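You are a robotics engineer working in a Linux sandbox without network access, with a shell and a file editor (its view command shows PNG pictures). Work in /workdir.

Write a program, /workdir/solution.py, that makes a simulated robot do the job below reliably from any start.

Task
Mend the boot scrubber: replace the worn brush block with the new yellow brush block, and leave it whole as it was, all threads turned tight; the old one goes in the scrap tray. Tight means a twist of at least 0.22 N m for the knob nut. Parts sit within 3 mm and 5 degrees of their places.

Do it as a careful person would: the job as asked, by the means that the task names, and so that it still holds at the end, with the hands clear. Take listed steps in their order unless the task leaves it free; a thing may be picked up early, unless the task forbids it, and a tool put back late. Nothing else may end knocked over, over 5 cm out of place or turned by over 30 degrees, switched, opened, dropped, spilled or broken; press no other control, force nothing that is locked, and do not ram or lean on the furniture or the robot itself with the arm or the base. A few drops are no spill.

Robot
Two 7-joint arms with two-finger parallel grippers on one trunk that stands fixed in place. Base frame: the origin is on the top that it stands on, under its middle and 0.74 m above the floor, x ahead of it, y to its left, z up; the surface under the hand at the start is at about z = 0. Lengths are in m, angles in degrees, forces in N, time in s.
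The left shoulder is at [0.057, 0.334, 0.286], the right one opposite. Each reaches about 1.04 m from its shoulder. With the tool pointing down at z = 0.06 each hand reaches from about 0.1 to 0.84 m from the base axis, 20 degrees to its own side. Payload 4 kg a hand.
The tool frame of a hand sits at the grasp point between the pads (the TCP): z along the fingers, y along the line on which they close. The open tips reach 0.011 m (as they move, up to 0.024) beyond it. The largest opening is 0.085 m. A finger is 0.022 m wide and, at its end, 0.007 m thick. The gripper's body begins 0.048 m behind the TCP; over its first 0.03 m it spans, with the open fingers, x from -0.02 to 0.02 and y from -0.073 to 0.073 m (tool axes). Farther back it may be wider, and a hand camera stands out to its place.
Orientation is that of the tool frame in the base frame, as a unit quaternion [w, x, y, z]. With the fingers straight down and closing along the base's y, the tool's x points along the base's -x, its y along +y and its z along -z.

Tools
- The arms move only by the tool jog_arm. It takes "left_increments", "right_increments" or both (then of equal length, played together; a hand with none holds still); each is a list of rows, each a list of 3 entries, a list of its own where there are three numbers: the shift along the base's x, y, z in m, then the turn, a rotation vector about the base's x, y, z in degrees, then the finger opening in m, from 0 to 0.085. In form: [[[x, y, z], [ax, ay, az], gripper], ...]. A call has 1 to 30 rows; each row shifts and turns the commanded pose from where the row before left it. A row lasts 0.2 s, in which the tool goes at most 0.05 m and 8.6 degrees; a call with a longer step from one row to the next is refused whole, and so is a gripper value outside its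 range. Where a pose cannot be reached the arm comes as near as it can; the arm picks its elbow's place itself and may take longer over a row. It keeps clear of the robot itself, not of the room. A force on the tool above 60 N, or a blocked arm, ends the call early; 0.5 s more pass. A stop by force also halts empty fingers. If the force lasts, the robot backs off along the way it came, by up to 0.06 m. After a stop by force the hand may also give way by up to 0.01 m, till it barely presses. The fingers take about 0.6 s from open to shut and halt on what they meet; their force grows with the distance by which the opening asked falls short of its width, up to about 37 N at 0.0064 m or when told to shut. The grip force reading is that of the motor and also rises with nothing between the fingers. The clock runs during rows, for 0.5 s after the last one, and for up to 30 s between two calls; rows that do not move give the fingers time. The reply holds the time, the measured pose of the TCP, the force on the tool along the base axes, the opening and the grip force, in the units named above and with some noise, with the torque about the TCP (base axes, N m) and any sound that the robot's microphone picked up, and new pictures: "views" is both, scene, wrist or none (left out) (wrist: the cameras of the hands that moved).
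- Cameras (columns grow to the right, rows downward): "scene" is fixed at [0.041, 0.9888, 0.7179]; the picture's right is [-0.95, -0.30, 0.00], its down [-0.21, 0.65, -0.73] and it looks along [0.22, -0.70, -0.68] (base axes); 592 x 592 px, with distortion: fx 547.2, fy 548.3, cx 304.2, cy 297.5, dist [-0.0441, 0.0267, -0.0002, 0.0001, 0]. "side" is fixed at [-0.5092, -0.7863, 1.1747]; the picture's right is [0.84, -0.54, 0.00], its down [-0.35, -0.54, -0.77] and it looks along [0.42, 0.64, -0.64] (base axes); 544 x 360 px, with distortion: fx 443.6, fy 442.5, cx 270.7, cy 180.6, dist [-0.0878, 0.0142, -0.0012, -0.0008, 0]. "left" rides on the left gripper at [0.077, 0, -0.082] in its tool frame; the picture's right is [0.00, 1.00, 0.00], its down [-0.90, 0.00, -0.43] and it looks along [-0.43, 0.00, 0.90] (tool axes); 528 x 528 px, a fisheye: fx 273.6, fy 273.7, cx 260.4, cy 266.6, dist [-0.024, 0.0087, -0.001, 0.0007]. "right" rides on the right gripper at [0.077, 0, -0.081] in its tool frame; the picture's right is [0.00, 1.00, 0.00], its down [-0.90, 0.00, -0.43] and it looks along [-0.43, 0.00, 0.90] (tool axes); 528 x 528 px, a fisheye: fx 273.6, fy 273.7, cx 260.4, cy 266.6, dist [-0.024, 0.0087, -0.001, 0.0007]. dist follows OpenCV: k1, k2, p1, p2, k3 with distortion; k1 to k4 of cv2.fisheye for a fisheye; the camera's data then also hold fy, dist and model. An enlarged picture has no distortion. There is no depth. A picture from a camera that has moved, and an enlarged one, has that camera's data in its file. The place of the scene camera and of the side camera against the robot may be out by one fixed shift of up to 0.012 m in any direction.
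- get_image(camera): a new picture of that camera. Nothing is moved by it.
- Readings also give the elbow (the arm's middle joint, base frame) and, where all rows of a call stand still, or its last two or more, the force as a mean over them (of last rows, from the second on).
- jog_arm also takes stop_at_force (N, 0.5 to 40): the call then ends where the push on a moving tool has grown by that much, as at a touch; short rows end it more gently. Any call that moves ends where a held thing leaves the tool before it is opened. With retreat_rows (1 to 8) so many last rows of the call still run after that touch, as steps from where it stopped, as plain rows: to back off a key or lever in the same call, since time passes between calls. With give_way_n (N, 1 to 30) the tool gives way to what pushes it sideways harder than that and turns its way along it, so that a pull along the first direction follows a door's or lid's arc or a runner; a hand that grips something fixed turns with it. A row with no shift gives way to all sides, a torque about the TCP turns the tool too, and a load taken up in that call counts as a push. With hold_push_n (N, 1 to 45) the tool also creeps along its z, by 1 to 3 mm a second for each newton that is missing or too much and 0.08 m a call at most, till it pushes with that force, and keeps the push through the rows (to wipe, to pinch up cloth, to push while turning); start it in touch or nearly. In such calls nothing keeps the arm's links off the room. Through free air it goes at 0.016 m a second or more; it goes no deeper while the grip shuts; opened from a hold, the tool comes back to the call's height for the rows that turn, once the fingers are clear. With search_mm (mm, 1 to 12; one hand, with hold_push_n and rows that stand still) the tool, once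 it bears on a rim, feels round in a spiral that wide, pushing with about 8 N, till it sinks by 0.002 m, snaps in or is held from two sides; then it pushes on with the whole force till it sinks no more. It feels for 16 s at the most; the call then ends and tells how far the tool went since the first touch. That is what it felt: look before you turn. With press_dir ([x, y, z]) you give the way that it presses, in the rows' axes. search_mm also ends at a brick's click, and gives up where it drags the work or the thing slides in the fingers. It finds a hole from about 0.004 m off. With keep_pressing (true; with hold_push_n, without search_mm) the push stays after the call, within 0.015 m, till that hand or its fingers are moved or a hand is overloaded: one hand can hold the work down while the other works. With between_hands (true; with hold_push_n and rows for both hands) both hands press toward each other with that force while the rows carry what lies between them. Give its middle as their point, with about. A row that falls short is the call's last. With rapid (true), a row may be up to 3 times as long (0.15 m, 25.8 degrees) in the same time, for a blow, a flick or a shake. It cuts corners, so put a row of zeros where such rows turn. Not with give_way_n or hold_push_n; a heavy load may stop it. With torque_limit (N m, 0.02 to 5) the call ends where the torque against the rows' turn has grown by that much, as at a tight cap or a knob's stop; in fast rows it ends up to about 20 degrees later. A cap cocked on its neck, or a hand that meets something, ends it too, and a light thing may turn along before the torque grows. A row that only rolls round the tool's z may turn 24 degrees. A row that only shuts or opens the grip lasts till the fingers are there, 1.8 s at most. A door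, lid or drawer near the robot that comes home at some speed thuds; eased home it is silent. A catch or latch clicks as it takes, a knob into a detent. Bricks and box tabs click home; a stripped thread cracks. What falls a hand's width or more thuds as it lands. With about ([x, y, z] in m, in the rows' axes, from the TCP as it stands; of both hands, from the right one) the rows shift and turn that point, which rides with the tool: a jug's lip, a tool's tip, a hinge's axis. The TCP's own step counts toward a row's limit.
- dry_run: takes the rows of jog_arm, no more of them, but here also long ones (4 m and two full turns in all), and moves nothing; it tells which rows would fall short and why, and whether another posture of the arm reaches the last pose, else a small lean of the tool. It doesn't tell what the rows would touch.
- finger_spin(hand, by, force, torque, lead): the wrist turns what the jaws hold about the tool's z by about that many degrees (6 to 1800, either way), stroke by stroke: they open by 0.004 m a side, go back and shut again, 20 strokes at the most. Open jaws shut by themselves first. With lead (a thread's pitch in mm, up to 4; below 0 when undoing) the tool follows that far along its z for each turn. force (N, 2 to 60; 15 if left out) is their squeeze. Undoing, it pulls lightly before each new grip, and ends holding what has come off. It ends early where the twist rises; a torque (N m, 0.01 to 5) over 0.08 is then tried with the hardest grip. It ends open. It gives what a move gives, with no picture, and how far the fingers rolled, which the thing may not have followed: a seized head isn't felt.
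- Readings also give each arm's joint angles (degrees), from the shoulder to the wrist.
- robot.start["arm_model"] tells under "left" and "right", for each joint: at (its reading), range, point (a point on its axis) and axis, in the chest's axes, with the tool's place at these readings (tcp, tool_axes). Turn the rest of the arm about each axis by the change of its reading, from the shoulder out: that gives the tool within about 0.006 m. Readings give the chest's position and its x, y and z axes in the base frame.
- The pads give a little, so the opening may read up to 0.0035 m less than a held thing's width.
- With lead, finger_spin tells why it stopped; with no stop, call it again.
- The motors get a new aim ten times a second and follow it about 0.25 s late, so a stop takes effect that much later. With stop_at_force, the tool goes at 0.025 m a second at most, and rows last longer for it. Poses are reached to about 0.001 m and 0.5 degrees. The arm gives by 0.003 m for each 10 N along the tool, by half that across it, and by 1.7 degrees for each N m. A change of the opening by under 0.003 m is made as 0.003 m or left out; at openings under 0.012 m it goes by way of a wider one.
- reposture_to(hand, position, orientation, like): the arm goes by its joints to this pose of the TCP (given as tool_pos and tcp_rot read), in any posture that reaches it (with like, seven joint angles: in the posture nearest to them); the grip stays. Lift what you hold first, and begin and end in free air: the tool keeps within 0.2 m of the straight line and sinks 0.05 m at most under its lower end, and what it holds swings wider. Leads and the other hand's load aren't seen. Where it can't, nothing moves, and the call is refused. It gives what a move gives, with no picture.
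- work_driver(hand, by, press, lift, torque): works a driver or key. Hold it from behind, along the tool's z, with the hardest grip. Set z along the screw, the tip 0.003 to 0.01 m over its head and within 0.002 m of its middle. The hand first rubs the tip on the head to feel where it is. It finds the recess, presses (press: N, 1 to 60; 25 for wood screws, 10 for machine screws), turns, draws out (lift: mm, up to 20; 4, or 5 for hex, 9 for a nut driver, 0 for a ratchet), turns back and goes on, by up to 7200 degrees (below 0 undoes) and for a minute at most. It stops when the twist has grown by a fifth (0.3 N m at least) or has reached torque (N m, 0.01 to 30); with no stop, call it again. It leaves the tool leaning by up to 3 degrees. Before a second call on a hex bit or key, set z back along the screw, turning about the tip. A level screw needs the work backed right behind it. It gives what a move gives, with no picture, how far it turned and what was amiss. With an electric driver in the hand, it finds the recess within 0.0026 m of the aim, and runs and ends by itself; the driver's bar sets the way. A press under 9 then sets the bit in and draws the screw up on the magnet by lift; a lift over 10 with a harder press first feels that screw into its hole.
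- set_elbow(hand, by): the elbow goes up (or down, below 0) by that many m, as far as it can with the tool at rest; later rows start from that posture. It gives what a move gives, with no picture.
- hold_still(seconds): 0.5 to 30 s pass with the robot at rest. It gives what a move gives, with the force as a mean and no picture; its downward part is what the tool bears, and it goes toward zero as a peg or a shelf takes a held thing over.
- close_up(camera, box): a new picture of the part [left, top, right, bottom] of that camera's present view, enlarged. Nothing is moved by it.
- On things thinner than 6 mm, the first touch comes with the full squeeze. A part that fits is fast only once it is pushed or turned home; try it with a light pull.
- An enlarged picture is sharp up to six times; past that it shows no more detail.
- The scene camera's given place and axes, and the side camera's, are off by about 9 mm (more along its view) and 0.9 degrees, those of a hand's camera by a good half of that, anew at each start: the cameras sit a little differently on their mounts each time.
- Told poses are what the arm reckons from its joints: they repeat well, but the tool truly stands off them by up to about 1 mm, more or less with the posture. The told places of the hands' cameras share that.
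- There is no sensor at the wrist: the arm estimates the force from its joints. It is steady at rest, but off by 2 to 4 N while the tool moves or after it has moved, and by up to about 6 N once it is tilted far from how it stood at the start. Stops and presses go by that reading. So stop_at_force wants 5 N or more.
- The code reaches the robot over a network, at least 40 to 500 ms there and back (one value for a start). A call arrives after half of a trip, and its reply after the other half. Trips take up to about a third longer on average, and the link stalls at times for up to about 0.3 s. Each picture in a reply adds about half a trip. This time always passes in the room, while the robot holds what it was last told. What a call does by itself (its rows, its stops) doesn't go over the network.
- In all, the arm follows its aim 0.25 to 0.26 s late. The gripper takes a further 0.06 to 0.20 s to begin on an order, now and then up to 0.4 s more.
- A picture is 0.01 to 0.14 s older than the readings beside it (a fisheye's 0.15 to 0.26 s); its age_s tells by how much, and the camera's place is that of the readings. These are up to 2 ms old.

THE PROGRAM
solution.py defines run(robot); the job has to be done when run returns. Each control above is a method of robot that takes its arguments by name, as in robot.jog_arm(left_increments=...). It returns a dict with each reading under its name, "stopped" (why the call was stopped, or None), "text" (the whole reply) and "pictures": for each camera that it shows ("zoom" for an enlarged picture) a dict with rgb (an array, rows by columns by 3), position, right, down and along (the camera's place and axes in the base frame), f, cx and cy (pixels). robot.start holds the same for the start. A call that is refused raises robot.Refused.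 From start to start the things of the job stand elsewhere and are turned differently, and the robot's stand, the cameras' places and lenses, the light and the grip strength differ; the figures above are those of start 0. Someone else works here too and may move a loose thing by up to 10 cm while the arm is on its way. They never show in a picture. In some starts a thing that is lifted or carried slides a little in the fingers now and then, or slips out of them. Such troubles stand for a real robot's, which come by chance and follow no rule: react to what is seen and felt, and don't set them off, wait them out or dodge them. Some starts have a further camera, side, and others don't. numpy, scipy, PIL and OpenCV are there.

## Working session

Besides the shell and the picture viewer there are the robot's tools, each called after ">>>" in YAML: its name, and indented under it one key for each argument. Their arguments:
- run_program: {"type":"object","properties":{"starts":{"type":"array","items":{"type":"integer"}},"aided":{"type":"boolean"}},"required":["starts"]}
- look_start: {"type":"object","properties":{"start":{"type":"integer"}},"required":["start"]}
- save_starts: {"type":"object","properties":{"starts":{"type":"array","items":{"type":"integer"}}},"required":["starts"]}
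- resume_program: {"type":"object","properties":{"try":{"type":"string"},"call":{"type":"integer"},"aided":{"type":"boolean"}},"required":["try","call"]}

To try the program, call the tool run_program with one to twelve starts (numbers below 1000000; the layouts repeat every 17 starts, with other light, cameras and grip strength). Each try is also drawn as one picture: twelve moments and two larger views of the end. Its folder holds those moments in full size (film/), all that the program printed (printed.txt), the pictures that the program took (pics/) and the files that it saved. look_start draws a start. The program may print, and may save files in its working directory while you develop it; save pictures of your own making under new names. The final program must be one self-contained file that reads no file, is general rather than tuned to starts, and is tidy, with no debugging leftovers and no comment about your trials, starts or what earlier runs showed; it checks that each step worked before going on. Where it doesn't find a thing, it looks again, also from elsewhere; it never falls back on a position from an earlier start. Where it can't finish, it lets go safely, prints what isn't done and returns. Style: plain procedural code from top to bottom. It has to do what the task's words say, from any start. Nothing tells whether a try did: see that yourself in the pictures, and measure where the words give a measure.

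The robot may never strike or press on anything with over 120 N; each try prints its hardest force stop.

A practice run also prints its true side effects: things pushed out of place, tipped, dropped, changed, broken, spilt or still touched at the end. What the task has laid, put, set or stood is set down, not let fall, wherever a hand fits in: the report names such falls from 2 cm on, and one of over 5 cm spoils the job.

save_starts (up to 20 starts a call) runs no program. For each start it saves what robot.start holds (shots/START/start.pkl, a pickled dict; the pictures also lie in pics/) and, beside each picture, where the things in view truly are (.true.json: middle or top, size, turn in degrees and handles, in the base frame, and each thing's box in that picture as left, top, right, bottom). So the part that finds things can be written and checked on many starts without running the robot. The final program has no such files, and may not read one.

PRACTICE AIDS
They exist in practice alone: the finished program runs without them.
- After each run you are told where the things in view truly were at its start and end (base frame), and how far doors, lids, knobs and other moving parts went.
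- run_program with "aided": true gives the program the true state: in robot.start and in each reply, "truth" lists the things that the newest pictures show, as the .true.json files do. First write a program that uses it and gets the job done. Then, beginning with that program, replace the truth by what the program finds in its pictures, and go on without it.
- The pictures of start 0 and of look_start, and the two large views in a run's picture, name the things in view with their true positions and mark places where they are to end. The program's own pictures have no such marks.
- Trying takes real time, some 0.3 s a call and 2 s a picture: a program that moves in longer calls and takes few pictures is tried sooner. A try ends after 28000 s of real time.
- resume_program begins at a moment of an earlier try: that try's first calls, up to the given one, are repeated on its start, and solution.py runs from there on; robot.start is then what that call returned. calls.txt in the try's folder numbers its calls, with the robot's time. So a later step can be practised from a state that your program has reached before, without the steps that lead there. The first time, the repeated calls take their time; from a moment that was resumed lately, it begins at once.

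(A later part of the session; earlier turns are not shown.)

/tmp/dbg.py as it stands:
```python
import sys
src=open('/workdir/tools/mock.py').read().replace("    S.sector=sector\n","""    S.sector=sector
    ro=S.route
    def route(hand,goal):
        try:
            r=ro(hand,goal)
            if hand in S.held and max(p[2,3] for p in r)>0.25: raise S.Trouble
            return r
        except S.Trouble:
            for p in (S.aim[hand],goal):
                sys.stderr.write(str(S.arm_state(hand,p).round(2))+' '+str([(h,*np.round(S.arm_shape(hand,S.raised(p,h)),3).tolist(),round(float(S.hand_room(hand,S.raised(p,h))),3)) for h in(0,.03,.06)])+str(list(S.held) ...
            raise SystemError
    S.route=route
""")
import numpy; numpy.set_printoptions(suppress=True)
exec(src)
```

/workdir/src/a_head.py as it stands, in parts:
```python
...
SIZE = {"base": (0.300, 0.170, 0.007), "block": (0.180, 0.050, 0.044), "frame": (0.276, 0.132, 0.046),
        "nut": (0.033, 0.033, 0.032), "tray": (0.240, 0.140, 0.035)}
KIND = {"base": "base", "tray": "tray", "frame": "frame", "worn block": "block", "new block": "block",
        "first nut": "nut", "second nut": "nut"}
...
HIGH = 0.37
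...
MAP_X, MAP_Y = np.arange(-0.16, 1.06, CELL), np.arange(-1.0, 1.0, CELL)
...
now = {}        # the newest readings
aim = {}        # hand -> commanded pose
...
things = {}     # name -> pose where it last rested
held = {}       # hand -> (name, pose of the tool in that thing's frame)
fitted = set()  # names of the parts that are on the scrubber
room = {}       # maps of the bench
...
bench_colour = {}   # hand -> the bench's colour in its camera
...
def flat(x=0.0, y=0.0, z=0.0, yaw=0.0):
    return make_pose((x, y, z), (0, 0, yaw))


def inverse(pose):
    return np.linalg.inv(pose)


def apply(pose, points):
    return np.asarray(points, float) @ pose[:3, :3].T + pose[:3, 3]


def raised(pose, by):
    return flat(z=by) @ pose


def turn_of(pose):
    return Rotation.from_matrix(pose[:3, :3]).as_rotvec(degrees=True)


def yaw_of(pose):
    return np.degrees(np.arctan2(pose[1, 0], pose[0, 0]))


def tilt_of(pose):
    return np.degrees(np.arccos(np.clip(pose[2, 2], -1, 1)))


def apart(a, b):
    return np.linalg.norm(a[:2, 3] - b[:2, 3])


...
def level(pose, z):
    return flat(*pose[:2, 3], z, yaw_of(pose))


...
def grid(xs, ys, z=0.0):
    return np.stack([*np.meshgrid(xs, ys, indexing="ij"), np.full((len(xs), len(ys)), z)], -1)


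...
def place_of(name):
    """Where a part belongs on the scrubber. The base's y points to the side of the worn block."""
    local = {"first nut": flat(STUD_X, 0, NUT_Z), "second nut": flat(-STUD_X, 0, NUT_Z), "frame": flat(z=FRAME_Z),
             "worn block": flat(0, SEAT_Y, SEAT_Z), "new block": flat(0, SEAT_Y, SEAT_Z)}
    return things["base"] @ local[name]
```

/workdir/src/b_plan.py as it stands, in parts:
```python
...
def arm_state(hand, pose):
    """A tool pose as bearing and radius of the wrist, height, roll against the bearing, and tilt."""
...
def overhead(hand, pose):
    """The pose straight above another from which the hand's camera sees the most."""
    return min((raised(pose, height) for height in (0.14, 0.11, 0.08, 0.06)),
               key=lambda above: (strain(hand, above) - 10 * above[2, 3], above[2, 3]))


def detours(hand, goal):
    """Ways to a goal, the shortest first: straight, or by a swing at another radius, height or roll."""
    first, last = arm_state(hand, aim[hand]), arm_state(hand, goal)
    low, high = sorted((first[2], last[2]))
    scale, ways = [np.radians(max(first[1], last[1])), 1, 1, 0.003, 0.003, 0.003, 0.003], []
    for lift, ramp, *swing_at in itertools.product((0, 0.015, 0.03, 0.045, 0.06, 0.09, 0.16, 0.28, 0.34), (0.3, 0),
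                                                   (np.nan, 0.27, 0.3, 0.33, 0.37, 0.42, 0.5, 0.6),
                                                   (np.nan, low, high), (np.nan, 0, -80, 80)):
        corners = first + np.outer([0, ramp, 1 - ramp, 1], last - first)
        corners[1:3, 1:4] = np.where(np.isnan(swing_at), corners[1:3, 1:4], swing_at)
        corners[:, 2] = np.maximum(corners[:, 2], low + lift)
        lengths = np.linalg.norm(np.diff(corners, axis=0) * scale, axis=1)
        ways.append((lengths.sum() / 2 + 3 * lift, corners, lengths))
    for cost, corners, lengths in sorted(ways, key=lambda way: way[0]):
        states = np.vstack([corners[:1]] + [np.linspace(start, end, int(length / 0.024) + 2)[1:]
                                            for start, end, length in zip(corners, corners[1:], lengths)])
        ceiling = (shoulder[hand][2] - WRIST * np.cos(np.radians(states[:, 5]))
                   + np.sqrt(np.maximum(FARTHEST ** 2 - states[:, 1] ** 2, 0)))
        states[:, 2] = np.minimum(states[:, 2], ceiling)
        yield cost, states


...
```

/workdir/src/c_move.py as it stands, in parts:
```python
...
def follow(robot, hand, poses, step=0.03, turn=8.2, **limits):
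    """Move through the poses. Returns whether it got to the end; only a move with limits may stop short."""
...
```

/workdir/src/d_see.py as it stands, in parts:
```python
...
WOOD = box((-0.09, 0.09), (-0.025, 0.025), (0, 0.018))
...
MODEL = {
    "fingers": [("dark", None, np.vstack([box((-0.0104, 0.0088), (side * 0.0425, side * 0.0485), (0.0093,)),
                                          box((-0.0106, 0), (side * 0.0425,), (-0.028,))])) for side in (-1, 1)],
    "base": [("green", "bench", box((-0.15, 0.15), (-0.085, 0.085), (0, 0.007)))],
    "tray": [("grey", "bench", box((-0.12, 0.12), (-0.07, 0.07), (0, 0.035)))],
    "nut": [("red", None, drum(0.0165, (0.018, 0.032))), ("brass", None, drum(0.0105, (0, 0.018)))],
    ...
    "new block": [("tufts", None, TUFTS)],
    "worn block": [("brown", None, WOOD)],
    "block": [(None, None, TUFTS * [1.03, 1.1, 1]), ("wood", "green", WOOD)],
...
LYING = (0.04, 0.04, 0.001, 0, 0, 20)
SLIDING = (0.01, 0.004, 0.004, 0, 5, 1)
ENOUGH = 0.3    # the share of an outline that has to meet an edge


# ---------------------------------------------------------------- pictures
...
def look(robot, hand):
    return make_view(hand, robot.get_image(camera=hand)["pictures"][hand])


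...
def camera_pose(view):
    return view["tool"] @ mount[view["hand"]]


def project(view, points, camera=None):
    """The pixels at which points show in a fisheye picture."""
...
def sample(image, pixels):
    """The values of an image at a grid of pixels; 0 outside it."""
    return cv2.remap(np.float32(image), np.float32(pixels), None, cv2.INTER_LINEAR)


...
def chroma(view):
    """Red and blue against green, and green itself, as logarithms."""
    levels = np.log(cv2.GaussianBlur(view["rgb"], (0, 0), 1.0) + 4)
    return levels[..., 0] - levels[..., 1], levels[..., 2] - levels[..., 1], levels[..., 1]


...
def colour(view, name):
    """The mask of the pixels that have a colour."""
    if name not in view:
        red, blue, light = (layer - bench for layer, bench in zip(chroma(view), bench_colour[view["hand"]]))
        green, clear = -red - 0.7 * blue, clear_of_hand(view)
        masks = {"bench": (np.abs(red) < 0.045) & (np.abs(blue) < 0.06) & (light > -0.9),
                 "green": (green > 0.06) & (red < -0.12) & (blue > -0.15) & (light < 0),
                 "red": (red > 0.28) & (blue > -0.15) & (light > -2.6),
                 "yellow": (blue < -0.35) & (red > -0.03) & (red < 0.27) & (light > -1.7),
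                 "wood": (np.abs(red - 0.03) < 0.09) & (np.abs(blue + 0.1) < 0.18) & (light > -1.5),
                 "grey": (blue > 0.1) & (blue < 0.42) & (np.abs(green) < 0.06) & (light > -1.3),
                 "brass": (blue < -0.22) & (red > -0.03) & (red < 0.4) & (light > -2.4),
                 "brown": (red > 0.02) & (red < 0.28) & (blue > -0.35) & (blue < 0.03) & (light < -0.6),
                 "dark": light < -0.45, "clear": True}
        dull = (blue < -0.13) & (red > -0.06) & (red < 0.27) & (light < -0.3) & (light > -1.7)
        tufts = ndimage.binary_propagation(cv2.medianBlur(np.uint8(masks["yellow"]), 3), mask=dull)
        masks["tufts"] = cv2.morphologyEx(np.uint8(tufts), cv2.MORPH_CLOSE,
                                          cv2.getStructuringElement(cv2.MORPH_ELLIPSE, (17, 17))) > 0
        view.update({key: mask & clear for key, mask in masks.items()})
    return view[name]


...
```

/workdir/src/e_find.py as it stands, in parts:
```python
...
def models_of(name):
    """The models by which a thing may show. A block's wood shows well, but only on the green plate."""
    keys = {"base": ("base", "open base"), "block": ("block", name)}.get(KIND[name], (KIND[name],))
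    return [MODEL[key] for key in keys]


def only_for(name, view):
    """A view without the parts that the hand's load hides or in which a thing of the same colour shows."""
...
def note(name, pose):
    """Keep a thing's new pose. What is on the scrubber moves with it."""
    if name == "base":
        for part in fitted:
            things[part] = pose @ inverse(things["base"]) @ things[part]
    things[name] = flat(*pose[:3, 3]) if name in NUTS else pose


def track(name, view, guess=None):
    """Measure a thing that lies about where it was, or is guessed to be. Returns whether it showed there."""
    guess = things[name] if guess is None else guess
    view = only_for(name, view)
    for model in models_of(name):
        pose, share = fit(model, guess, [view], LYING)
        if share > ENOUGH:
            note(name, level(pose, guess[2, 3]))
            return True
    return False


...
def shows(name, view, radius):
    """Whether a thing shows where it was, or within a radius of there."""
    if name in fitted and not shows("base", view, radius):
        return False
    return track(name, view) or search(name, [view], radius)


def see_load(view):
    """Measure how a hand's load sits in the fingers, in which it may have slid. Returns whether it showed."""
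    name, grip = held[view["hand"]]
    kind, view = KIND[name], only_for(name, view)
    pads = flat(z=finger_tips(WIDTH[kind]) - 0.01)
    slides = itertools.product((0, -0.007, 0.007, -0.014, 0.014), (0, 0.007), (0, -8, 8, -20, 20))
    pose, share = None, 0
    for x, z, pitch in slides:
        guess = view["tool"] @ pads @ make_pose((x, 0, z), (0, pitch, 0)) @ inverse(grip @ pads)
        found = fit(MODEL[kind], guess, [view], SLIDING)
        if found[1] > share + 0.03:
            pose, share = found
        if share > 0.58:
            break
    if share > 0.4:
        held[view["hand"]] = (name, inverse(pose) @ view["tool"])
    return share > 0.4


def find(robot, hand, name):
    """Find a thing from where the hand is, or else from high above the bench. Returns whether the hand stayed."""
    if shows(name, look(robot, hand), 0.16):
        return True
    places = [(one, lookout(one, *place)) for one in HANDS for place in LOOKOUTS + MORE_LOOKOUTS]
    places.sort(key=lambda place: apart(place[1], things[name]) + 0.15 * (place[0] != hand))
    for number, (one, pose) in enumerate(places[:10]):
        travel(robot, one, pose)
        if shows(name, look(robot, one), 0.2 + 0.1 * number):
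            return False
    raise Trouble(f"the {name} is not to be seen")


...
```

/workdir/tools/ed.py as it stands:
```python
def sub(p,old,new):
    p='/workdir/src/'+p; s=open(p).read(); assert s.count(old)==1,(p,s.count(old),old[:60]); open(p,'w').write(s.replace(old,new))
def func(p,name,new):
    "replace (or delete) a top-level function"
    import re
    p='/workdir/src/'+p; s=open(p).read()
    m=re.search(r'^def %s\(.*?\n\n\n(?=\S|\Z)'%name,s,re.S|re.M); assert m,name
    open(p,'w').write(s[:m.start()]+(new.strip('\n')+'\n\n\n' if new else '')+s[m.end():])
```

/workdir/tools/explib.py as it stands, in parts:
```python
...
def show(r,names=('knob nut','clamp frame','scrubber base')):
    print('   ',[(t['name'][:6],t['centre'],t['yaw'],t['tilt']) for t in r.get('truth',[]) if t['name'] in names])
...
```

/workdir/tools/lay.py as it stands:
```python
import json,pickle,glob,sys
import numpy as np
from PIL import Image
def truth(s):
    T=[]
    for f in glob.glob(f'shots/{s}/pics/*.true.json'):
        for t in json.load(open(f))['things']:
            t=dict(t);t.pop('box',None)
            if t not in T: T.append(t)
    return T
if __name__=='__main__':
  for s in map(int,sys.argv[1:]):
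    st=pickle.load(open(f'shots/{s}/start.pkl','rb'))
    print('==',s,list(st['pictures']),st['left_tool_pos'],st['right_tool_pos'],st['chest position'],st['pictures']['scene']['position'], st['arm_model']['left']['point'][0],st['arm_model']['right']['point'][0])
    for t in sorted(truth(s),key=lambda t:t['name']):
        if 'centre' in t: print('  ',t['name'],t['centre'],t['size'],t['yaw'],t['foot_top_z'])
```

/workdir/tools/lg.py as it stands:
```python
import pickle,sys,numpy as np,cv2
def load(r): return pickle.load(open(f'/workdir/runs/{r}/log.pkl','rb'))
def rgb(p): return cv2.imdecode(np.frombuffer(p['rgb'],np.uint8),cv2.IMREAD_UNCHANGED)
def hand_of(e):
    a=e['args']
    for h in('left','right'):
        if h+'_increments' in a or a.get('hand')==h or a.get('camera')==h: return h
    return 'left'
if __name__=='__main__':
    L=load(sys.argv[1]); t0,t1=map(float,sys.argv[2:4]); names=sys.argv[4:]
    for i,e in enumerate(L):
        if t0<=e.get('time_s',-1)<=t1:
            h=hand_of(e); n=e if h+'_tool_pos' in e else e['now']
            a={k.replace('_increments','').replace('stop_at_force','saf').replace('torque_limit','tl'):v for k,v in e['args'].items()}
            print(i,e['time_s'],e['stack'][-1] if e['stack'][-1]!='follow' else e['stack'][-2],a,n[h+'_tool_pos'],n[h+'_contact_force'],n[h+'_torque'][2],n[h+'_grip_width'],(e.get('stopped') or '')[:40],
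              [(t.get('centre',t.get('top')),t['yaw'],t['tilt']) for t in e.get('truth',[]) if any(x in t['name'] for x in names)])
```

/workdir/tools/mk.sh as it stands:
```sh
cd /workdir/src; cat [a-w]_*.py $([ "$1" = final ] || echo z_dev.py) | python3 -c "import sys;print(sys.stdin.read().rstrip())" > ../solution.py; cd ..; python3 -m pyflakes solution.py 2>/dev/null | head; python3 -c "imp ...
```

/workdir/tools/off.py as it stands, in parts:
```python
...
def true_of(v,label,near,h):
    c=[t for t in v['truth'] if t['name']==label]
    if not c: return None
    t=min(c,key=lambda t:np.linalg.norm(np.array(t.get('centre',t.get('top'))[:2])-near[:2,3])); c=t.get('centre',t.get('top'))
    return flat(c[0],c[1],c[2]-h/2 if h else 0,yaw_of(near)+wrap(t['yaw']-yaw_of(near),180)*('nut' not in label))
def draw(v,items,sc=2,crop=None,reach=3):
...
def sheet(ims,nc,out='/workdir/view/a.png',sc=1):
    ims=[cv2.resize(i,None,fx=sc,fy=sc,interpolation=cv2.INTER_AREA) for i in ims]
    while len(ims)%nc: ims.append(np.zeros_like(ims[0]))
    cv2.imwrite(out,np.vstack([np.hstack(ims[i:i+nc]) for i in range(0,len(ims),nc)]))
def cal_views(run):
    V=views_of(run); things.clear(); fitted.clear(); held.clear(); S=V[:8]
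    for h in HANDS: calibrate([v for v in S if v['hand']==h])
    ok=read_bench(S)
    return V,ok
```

```bash
cd /workdir && cat > /tmp/ev2.py <<'E'
exec(open('/workdir/tools/off.py').read())
from collections import defaultdict
import time
LAB={'first nut':'knob nut','second nut':'knob nut','frame':'clamp frame','worn block':'worn brush block','new block':'yellow brush block','base':'scrubber base','tray':'scrap tray'}
R=defaultdict(list); _fit=fit; Q=[]
def fit(*a,**k):
    r=_fit(*a,**k); Q.append(r[1]); return r
for r in sys.argv[1:]:
    room['to tall']=np.zeros((len(MAP_X),len(MAP_Y)))
    V,ok=cal_views(r); print(r[-2:],ok,end=' ')
    for v in V[8:]:
        w=v['label'].split(); name=next(n for n in LAB if v['label'].endswith(n)); kind=KIND[name]; h=v['hand']
        things.clear(); things.update(v['things']); held.clear(); held.update(v['held']); fitted.clear()
        near=v['tool']@inverse(held[h][1]) if h in held else things[name]
        P=true_of(v,LAB[name],near,SIZE[kind][2])
        if P is None: continue
        on=int(apart(P,place_of(name))<0.01); Q.clear(); key=name if kind!='nut' else 'nut'
        if w[0]=='held':
            if w[1] not in('hover','near') or (kind=='block' and not on): key=None
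            else:
                if kind=='nut': near=flat(*near[:3,3],yaw_of(v['tool'])); held[h]=(name,inverse(near)@v['tool'])
                P[:3,:3]=near[:3,:3]; ok=see_load(v); e=inverse(P)@v['tool']@inverse(held[h][1])
                R[(key,w[1],on)].append([*(apply(e,[0,0,SIZE[kind][2]/2])-[0,0,SIZE[kind][2]/2])*1000*ok,turn_of(e)[1],max(Q)])
        elif w[0] in ('high','low','after'):
            if kind=='nut': P[:3,:3]=flat(yaw=yaw_of(v['tool']))[:3,:3]
            ok=track(name,v,P@flat(.002,.002)); e=inverse(P)@things[name]
            R[(key,w[0],on if kind=='block' else 2)].append([*e[:3,3]*1000*ok,yaw_of(e)*(kind!='nut'),max(Q)])
        if w[0]=='held' and w[1] in('hover','near') and (on or name=='worn block'):
            b='base' if on else 'tray'; P=true_of(v,LAB[b],things[b],0); Q.clear()
            if P is not None: ok=track(b,v,P@flat(.002,.002)); e=inverse(P)@things[b]; R[(b,kind,w[1])].append([*e[:3,3]*1000*ok,yaw_of(e),max(Q)])
        v.clear()
print()
for k in sorted(R):
    a=np.array(R[k]); print(*k,len(a),'med',np.median(np.abs(a[:,:4]),0).round(1),'max',np.abs(a[:,:4]).max(0).round(1),'q',np.sort(a[:,4])[[0,min(1,len(a)-1),len(a)//2]].round(2))
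E
python3 /tmp/ev2.py $(cd runs; ls -d 007*)
```

```text
17 True 18 True 22 True 24 True 25 True 28 True 30 True 32 True 
base block hover 5 med [0.2 0.5 0.  0.4] max [1.9 0.9 0.  0.8] q [0.32 0.39 0.45]
base block near 5 med [0.4 0.5 0.  0.5] max [1.4 0.8 0.  0.7] q [0.3  0.31 0.57]
base frame hover 5 med [0.7 0.9 0.  0.5] max [1.  1.9 0.  0.8] q [0.68 0.85 0.87]
base frame near 5 med [0.5 1.  0.  0.5] max [1.  2.  0.  0.9] q [0.56 0.74 0.77]
base nut hover 9 med [0.5 0.6 0.  0.4] max [1.8 2.  0.  0.8] q [0.33 0.52 0.55]
frame after 2 12 med [0.4 0.8 0.  0.5] max [1.8 1.6 0.  0.9] q [0.6  0.61 0.67]
frame high 2 12 med [0.7 1.1 0.  0.4] max [2.3 1.5 0.  0.9] q [0.53 0.63 0.68]
frame hover 0 7 med [0.2 0.5 0.7 0.3] max [1.2 1.  5.1 3.6] q [0.76 0.83 0.84]
frame hover 1 5 med [0.1 0.2 0.8 0.4] max [0.8 1.5 1.5 0.8] q [0.83 0.86 0.86]
frame low 2 12 med [0.5 0.5 0.  0.4] max [1.1 1.4 0.  0.9] q [0.58 0.69 0.82]
frame near 1 5 med [0.2 0.4 0.5 0.1] max [0.3 1.  1.6 0.9] q [0.68 0.85 0.86]
new block after 1 5 med [0.2 0.6 0.  0.1] max [0.9 1.5 0.  0.5] q [0.52 0.52 0.61]
new block high 0 6 med [0.5 0.5 0.  0.3] max [1.8 0.9 0.  0.7] q [0.57 0.61 0.68]
new block hover 1 5 med [0.  0.1 0.4 0.4] max [ 8.3  6.   1.2 15.8] q [0.11 0.25 0.48]
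new block low 0 6 med [0.6 0.4 0.  0.5] max [1.5 1.  0.  1. ] q [0.04 0.56 0.61]
new block near 1 5 med [0.4 0.3 1.  1. ] max [1.3 0.8 1.6 1.7] q [0.87 0.9  0.9 ]
nut after 2 15 med [0.8 0.7 0.  0. ] max [1.7 4.5 0.  0. ] q [0.46 0.69 0.87]
nut high 2 26 med [0.8 0.7 0.  0. ] max [2. 2. 0. 0.] q [0.   0.75 0.87]
nut hover 0 15 med [0.6 0.5 0.8 0.9] max [1.2 1.2 2.  3. ] q [0.61 0.63 0.71]
nut hover 1 9 med [0.5 0.5 0.8 0.8] max [ 4.5  1.   4.1 17.6] q [0.6  0.62 0.65]
nut low 2 25 med [0.6 0.6 0.  0. ] max [1.4 1.6 0.  0. ] q [0.7  0.7  0.76]
tray block hover 6 med [0.2 0.2 0.  0.1] max [2.  0.8 0.  0.3] q [0.26 0.46 0.75]
tray block near 6 med [0.1 0.5 0.  0.2] max [2.  1.8 0.  0.6] q [0.46 0.48 0.58]
worn block after 0 6 med [0. 0. 0. 0.] max [9.5 0.5 0.  0.5] q [0.19 0.2  0.26]
worn block high 1 7 med [0.6 0.5 0.  0.3] max [1.5 1.3 0.  0.6] q [0.58 0.6  0.66]
worn block low 1 7 med [0.5 0.9 0.  0.5] max [1.  1.4 0.  0.8] q [0.51 0.57 0.91]
```

```bash
cd /workdir && python3 /tmp/dbg.py 8 14 15 2>&1 | grep -v == | cut -c1-250; python3 tools/lay.py 14 15 8| grep -E "==|leaflet|tray|base" | cut -c1-100
cat > /tmp/wb.py <<'E'
exec(open('/workdir/tools/off.py').read())
ims=[]
for r in sys.argv[1:]:
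    room['to tall']=np.zeros((len(MAP_X),len(MAP_Y)))
    V,ok=cal_views(r)
    for v in V:
        if v['label']=='after worn block':
            things.update(v['things']); P=true_of(v,'worn brush block',things['worn block'],.044)
            L=[l-b for l,b in zip(chroma(v),bench_colour[v['hand']])]; o=''
            for nm,g in (('wood',grid(np.linspace(.074,.086,5)*np.sign((inverse(P)@camera_pose(v))[0,3]),np.linspace(-.02,.02,9),.018)),('tuft',grid(np.linspace(-.05,.05,20),np.linspace(-.015,.015,9),.03)),('tray',grid(np.linspace(-.08,.08,20),(-.04,.04),0))):
                o+=nm+str(np.array([np.percentile(sample(l,project(v,apply(P,g))),[10,90]) for l in L]).round(2).tolist()).replace(' ','')+' '
            p,q=fit(MODEL['worn block'],P,[v],LYING); print(o,round(q,2),((inverse(P)@p)[:2,3]*1000).round(1))
            im=draw(v,[(MODEL['worn block'],P)],1,None,3)
            cv2.drawContours(im,cv2.findContours(np.uint8(colour(v,'brown')),cv2.RETR_LIST,cv2.CHAIN_APPROX_NONE)[0],-1,(0,255,0),1); ims.append(im[:400,110:410])
        if v['label']=='held hover worn block':
            things.update(v['things']); held.update(v['held']); u=only_for('tray',v); held.clear()
            if fit(MODEL['tray'],things['tray'],[u],LYING)[1]<0.47: ims.append(draw(u,[(MODEL['tray'],things['tray'])],1,None,3)[:400,110:410])
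sheet(ims,5)
E
python3 /tmp/wb.py 007_start{18,22,24,25,28,30}
```

```text
[-69.08   0.71   0.05 108.08  -0.02 -21.99   0.  ] [(0, 0.708, 72.366, 0.076), (0.03, 0.711, 70.658, 0.076), (0.06, 0.715, 69.365, 0.076)]['left']
[-77.     0.53   0.09   2.98  -0.02 -21.99   0.  ] [(0, 0.542, 44.487, 0.072), (0.03, 0.549, 41.935, 0.072), (0.06, 0.556, 39.611, 0.072)]['left']
[-65.94   0.26   0.06 -31.36  -0.01  -8.01   0.  ] [(0, 0.274, 25.562, 0.065), (0.03, 0.284, 19.725, 0.075), (0.06, 0.296, 14.414, 0.09)]['left']
[59.99  0.3   0.09 30.01 -0.01 -8.01  0.  ] [(0, 0.32, 21.817, 0.148), (0.03, 0.331, 17.228, 0.148), (0.06, 0.345, 13.123, 0.148)]['left']
[-56.83   0.26   0.06 -31.77   0.03 -29.97  -0.01] [(0, 0.26, 33.143, 0.053), (0.03, 0.266, 26.674, 0.053), (0.06, 0.276, 20.582, 0.053)]['left']
[ 72.47   0.5    0.09  17.52   0.03 -29.97  -0.01] [(0, 0.504, 43.081, 0.24), (0.03, 0.509, 40.142, 0.24), (0.06, 0.516, 37.424, 0.24)]['left']
== 14 ['scene', 'right', 'left', 'side'] [0.4723, 0.5433, 0.252] [0.3695, 0.07, 0.3528] [-0.0001, -0
   leaflet [0.505, 0.24, 0.133] [0.42, 0.193, 0.265] -78.0 [0.0, 0.265]
   scrap tray [0.21, 0.545, 0.018] [0.24, 0.14, 0.035] -90.0 [0.0, 0.035]
   scrubber base [0.211, 0.129, 0.021] [0.3, 0.17, 0.041] -97.0 [0.0, 0.041]
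== 15 ['scene', 'right', 'left', 'side'] [0.4204, 0.4424, 0.2712] [0.3755, 0.0177, 0.3244] [0.0001, 
   leaflet [0.512, 0.256, 0.133] [0.42, 0.193, 0.265] -76.0 [0.0, 0.265]
   scrap tray [0.21, 0.645, 0.018] [0.24, 0.14, 0.035] -90.0 [0.0, 0.035]
   scrubber base [0.236, 0.276, 0.021] [0.3, 0.17, 0.041] -89.0 [0.0, 0.041]
== 8 ['scene', 'right', 'left', 'side'] [0.5378, 0.0791, 0.2958] [0.429, -0.3339, 0.3124] [0.0001, 0
   leaflet [0.555, -0.201, 0.133] [0.42, 0.193, 0.265] -94.0 [0.0, 0.265]
   leaflet [0.886, -0.07, 0.133] [0.42, 0.193, 0.265] 90.0 [0.0, 0.265]
   scrubber base [0.184, -0.064, 0.021] [0.3, 0.17, 0.041] -74.0 [0.0, 0.041]
wood[[0.01,0.02],[0.01,0.04],[-0.79,-0.45]] tuft[[-0.0,0.09],[-0.07,0.06],[-2.16,-1.33]] tray[[-0.14,-0.13],[0.23,0.23],[-0.7,-0.27]]  0.18 [ 9.4 -1.7]
wood[[0.01,0.03],[0.01,0.05],[-0.82,-0.51]] tuft[[0.03,0.15],[-0.15,0.02],[-2.14,-1.5]] tray[[-0.14,-0.13],[0.22,0.25],[-0.72,-0.34]]  0.26 [ 9.7 -0.3]
wood[[0.0,0.03],[0.01,0.04],[-1.12,-0.76]] tuft[[0.03,0.15],[-0.12,0.04],[-2.41,-1.61]] tray[[-0.15,-0.13],[0.22,0.25],[-0.87,-0.47]]  0.25 [ 6.9 -0. ]
wood[[0.02,0.05],[0.01,0.06],[-1.04,-0.72]] tuft[[-0.01,0.13],[-0.07,0.11],[-2.58,-1.6]] tray[[-0.15,-0.13],[0.23,0.25],[-0.94,-0.46]]  0.26 [ 7.  -2.5]
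wood[[0.01,0.03],[-0.01,0.03],[-0.86,-0.57]] tuft[[0.01,0.15],[-0.19,0.02],[-2.04,-1.13]] tray[[-0.14,-0.13],[0.22,0.23],[-0.7,-0.23]]  0.2 [ 1.6 -0.7]
wood[[0.02,0.04],[0.0,0.03],[-0.78,-0.48]] tuft[[0.02,0.13],[-0.14,0.03],[-2.02,-1.34]] tray[[-0.14,-0.12],[0.21,0.23],[-0.65,-0.32]]  0.33 [ 9.3 -0.5]
```

View /workdir/view/a.png

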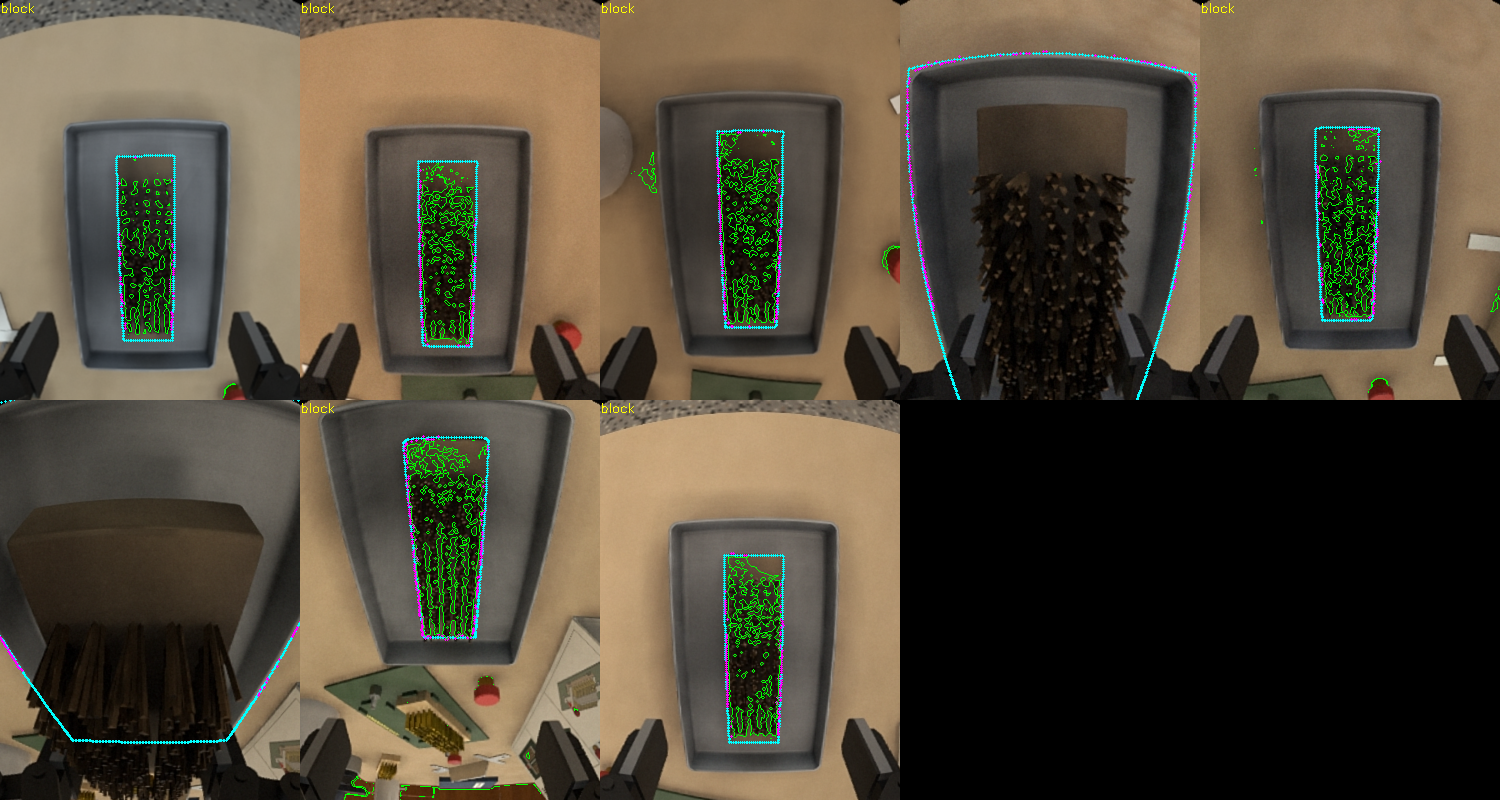

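```bash
cd /workdir && python3 - <<'E'
exec(open('/workdir/tools/ed.py').read())
A,B,C,D,F='a_head.py','b_plan.py','c_move.py','d_see.py','e_find.py'
sub(B,'0.09, 0.16, 0.28, 0.34), (0.3, 0)','0.09, 0.14), (0.3, 0)')
sub(B,'(np.nan, 0.27, 0.3,','(np.nan, 0.24, 0.27, 0.3,')
sub(B,'(np.nan, low, high), (np.nan, 0, -80, 80)','(np.nan, low, HIGH), (np.nan, 0, -80, 80)')
sub(B,'low, high = sorted((first[2], last[2]))','low = min(first[2], last[2])')
sub(B,'lengths.sum() / 2 + 3 * lift','lengths.sum() / 2 + lift + 3 * corners[:, 2].max() * (hand in held)')
sub(D,'''"brown": (red > 0.02) & (red < 0.28) & (blue > -0.35) & (blue < 0.03) & (light < -0.6),''','''"brown": (red > -0.06) & (red < 0.28) & (blue > -0.3) & (blue < 0.13) & (light < -0.35),''')
sub(D,'[("brown", None, WOOD)]','[("brown", "clear", WOOD)]')
func(F,'track','''
def track(name, view, guess=None):
    """Measure a thing that lies about where it was, or is guessed to be. Returns whether it showed there."""
    guess, view = things[name] if guess is None else guess, only_for(name, view)
    pose, share = max((fit(model, guess, [view], LYING) for model in models_of(name)), key=lambda found: found[1])
    if share > ENOUGH:
        note(name, level(pose, guess[2, 3]))
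    return share > ENOUGH
''')
sub(F,'''        if share > 0.58:
            break
    if share > 0.4:
        held[view["hand"]] = (name, inverse(pose) @ view["tool"])
    return share > 0.4
''','''        if share > IN_HAND[kind] + 0.1:
            break
    if share > IN_HAND[kind]:
        held[view["hand"]] = (name, inverse(pose) @ view["tool"])
    return share > IN_HAND[kind]
''')
sub(D,'''has to meet an edge
''','''has to meet an edge
IN_HAND = {"block": 0.6, "frame": 0.55, "nut": 0.48}    # the same for a thing in the fingers
''')
sub(F,'''    for number, (one, pose) in enumerate(places[:10]):
''','''    if aim[hand][2, 3] < 0.12:
        follow(robot, hand, [overhead(hand, raised(aim[hand], -0.03))])
        if shows(name, look(robot, hand), 0.16):
            return True
    for number, (one, pose) in enumerate(places[:10]):
''')
s=open('/workdir/src/'+F).read(); a=s.index('    places = [(one, lookout'); b=s.index('    if aim[hand][2, 3] < 0.12'); c=s.index('    for number, (one, pose) in enumerate(places')
open('/workdir/src/'+F,'w').write(s[:a]+s[b:c]+s[a:b]+s[c:])
E
cat > src/z_dev.py <<'E'
LOG={'label':'','calls':[]}
_run=run
class _Spy:
    def __init__(s,r): s.r=r; s.start=r.start; s.Refused=r.Refused
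    def __getattr__(s,n):
        f=getattr(s.r,n)
        def g(**k):
            import traceback
            r=f(**k)
            e={a:b for a,b in r.items() if a not in('pictures','text')}
            e['stack']=[x.name for x in traceback.extract_stack()[:-1] if x.name!='w'][-7:]
            e['call']=n; e['label']=e['stack'][-2]+' '+LOG['label']; e['args']={a:(b if 'incr' not in a else len(b)) for a,b in k.items()}
            e['extra']=[l for l in r['text'].split('\n') if not l.startswith(('left_','right_','chest','time_s','left joints','right joints'))]
            if r.get('pictures'):
                e['now']={a:b for a,b in now.items() if a.startswith(('left_','right_','time_s'))}
                e['things']=dict(things); e['held']=dict(held); e['aim']=dict(aim); e['fitted']=set(fitted)
                e['mount']=dict(mount); e['told_mount']=dict(told_mount); e['bench_colour']=dict(bench_colour)
                e['pics']={c:{a:(b if a!='rgb' else cv2.imencode('.png',b)[1].tobytes()) for a,b in p.items()} for c,p in r['pictures'].items()}
            else: e['aim']=dict(aim)
            LOG['calls'].append(e)
            return {a:b for a,b in r.items() if a!='truth'}
        return g
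def _trace(name,show):
    f=globals()[name]
    def w(*a,**k):
        n=[x for x in a if isinstance(x,str) and x in KIND]
        if n and name in('reach_round',): LOG['label']=n[0]
        r=f(*a,**k)
        s=show(r,*a)
        if s: print('#%d %.0fs %s %s'%(len(LOG['calls'])-1,now['time_s'],name,s))
        return r
    globals()[name]=w
def run(robot):
    import pickle,io,contextlib,traceback
    out=io.StringIO(); Q=[]
    _trace('fit',lambda r,*a:Q.append(round(float(r[1]),2)))
    _trace('track',lambda r,n,*a:'%s %s %s'%(n,r,Q[-1]) if not r else '')
    _trace('search',lambda r,n,*a:'%s %s %s'%(n,r,Q[-2:]))
    _trace('see_load',lambda r,v:'%s q%s grip %s pitch %.1f'%(r,Q[-1],(held[v['hand']][1][:3,3]*1000).round(1),tilt_of(v['tool']@inverse(held[v['hand']][1]))))
    _trace('touch_down',lambda r,*a:'%.1f'%(r*1000))
    _trace('comes_off',lambda r,*a:str(r))
    _trace('turn_tight',lambda r,rb,n,s:n)
    _trace('reach_round',lambda r,rb,h,n,g:'%s %s %s'%(n,h,arm_state(h,aim[h])[[1,3,5]].round(2).tolist()))
    try:
        with contextlib.redirect_stdout(out): _run(_Spy(robot))
    except Exception:
        out.write(traceback.format_exc())
        raise
    finally:
        pickle.dump(LOG['calls'],open('log.pkl','wb')); open('out.txt','w').write(out.getvalue()); pickle.dump(room,open('room.pkl','wb'))
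        print(out.getvalue().strip().split('\n')[-1][:150])
E
bash tools/mk.sh; python3 /tmp/wb.py 007_start{18,22,24,25,28,30} | cut -c140-; (python3 tools/mock.py 0 3 7 8 > /tmp/m1 & python3 tools/mock.py 10 11 14 15 > /tmp/m2; wait; cat /tmp/m1 /tmp/m2 | sed -E 's/\|(frame|worn|new b|first|S) [^|]*//g' | cut -c1-200)
```

```text
1289 solution.py
 [ 0.9 -0.3]
 [ 0.9 -0.2]
 [0.6 0. ]
9 [ 0.3 -1.5]
4 [ 1.5 -0.6]
 [ 1.2 -0.4]
== 0 cpu30 t851 top0.11 S r 0 210|OK|
== 3 cpu13 t768 top0.11 S l 0 210|OK|
== 7 cpu19 t761 top0.11 S l 0 210|OK|
== 8 cpu23 t870 top0.11 S r 0 195|At 376 s: the left hand has no free way.|OK|
== 10 cpu19 t810 top0.11 S r 0 210|OK|
== 11 cpu16 t976 top0.11 S l -22 120|OK|
== 14 cpu14 t710 top0.11 S r 0 210|OK|
== 15 cpu14 t959 top0.11 S r 15 75|OK|
```

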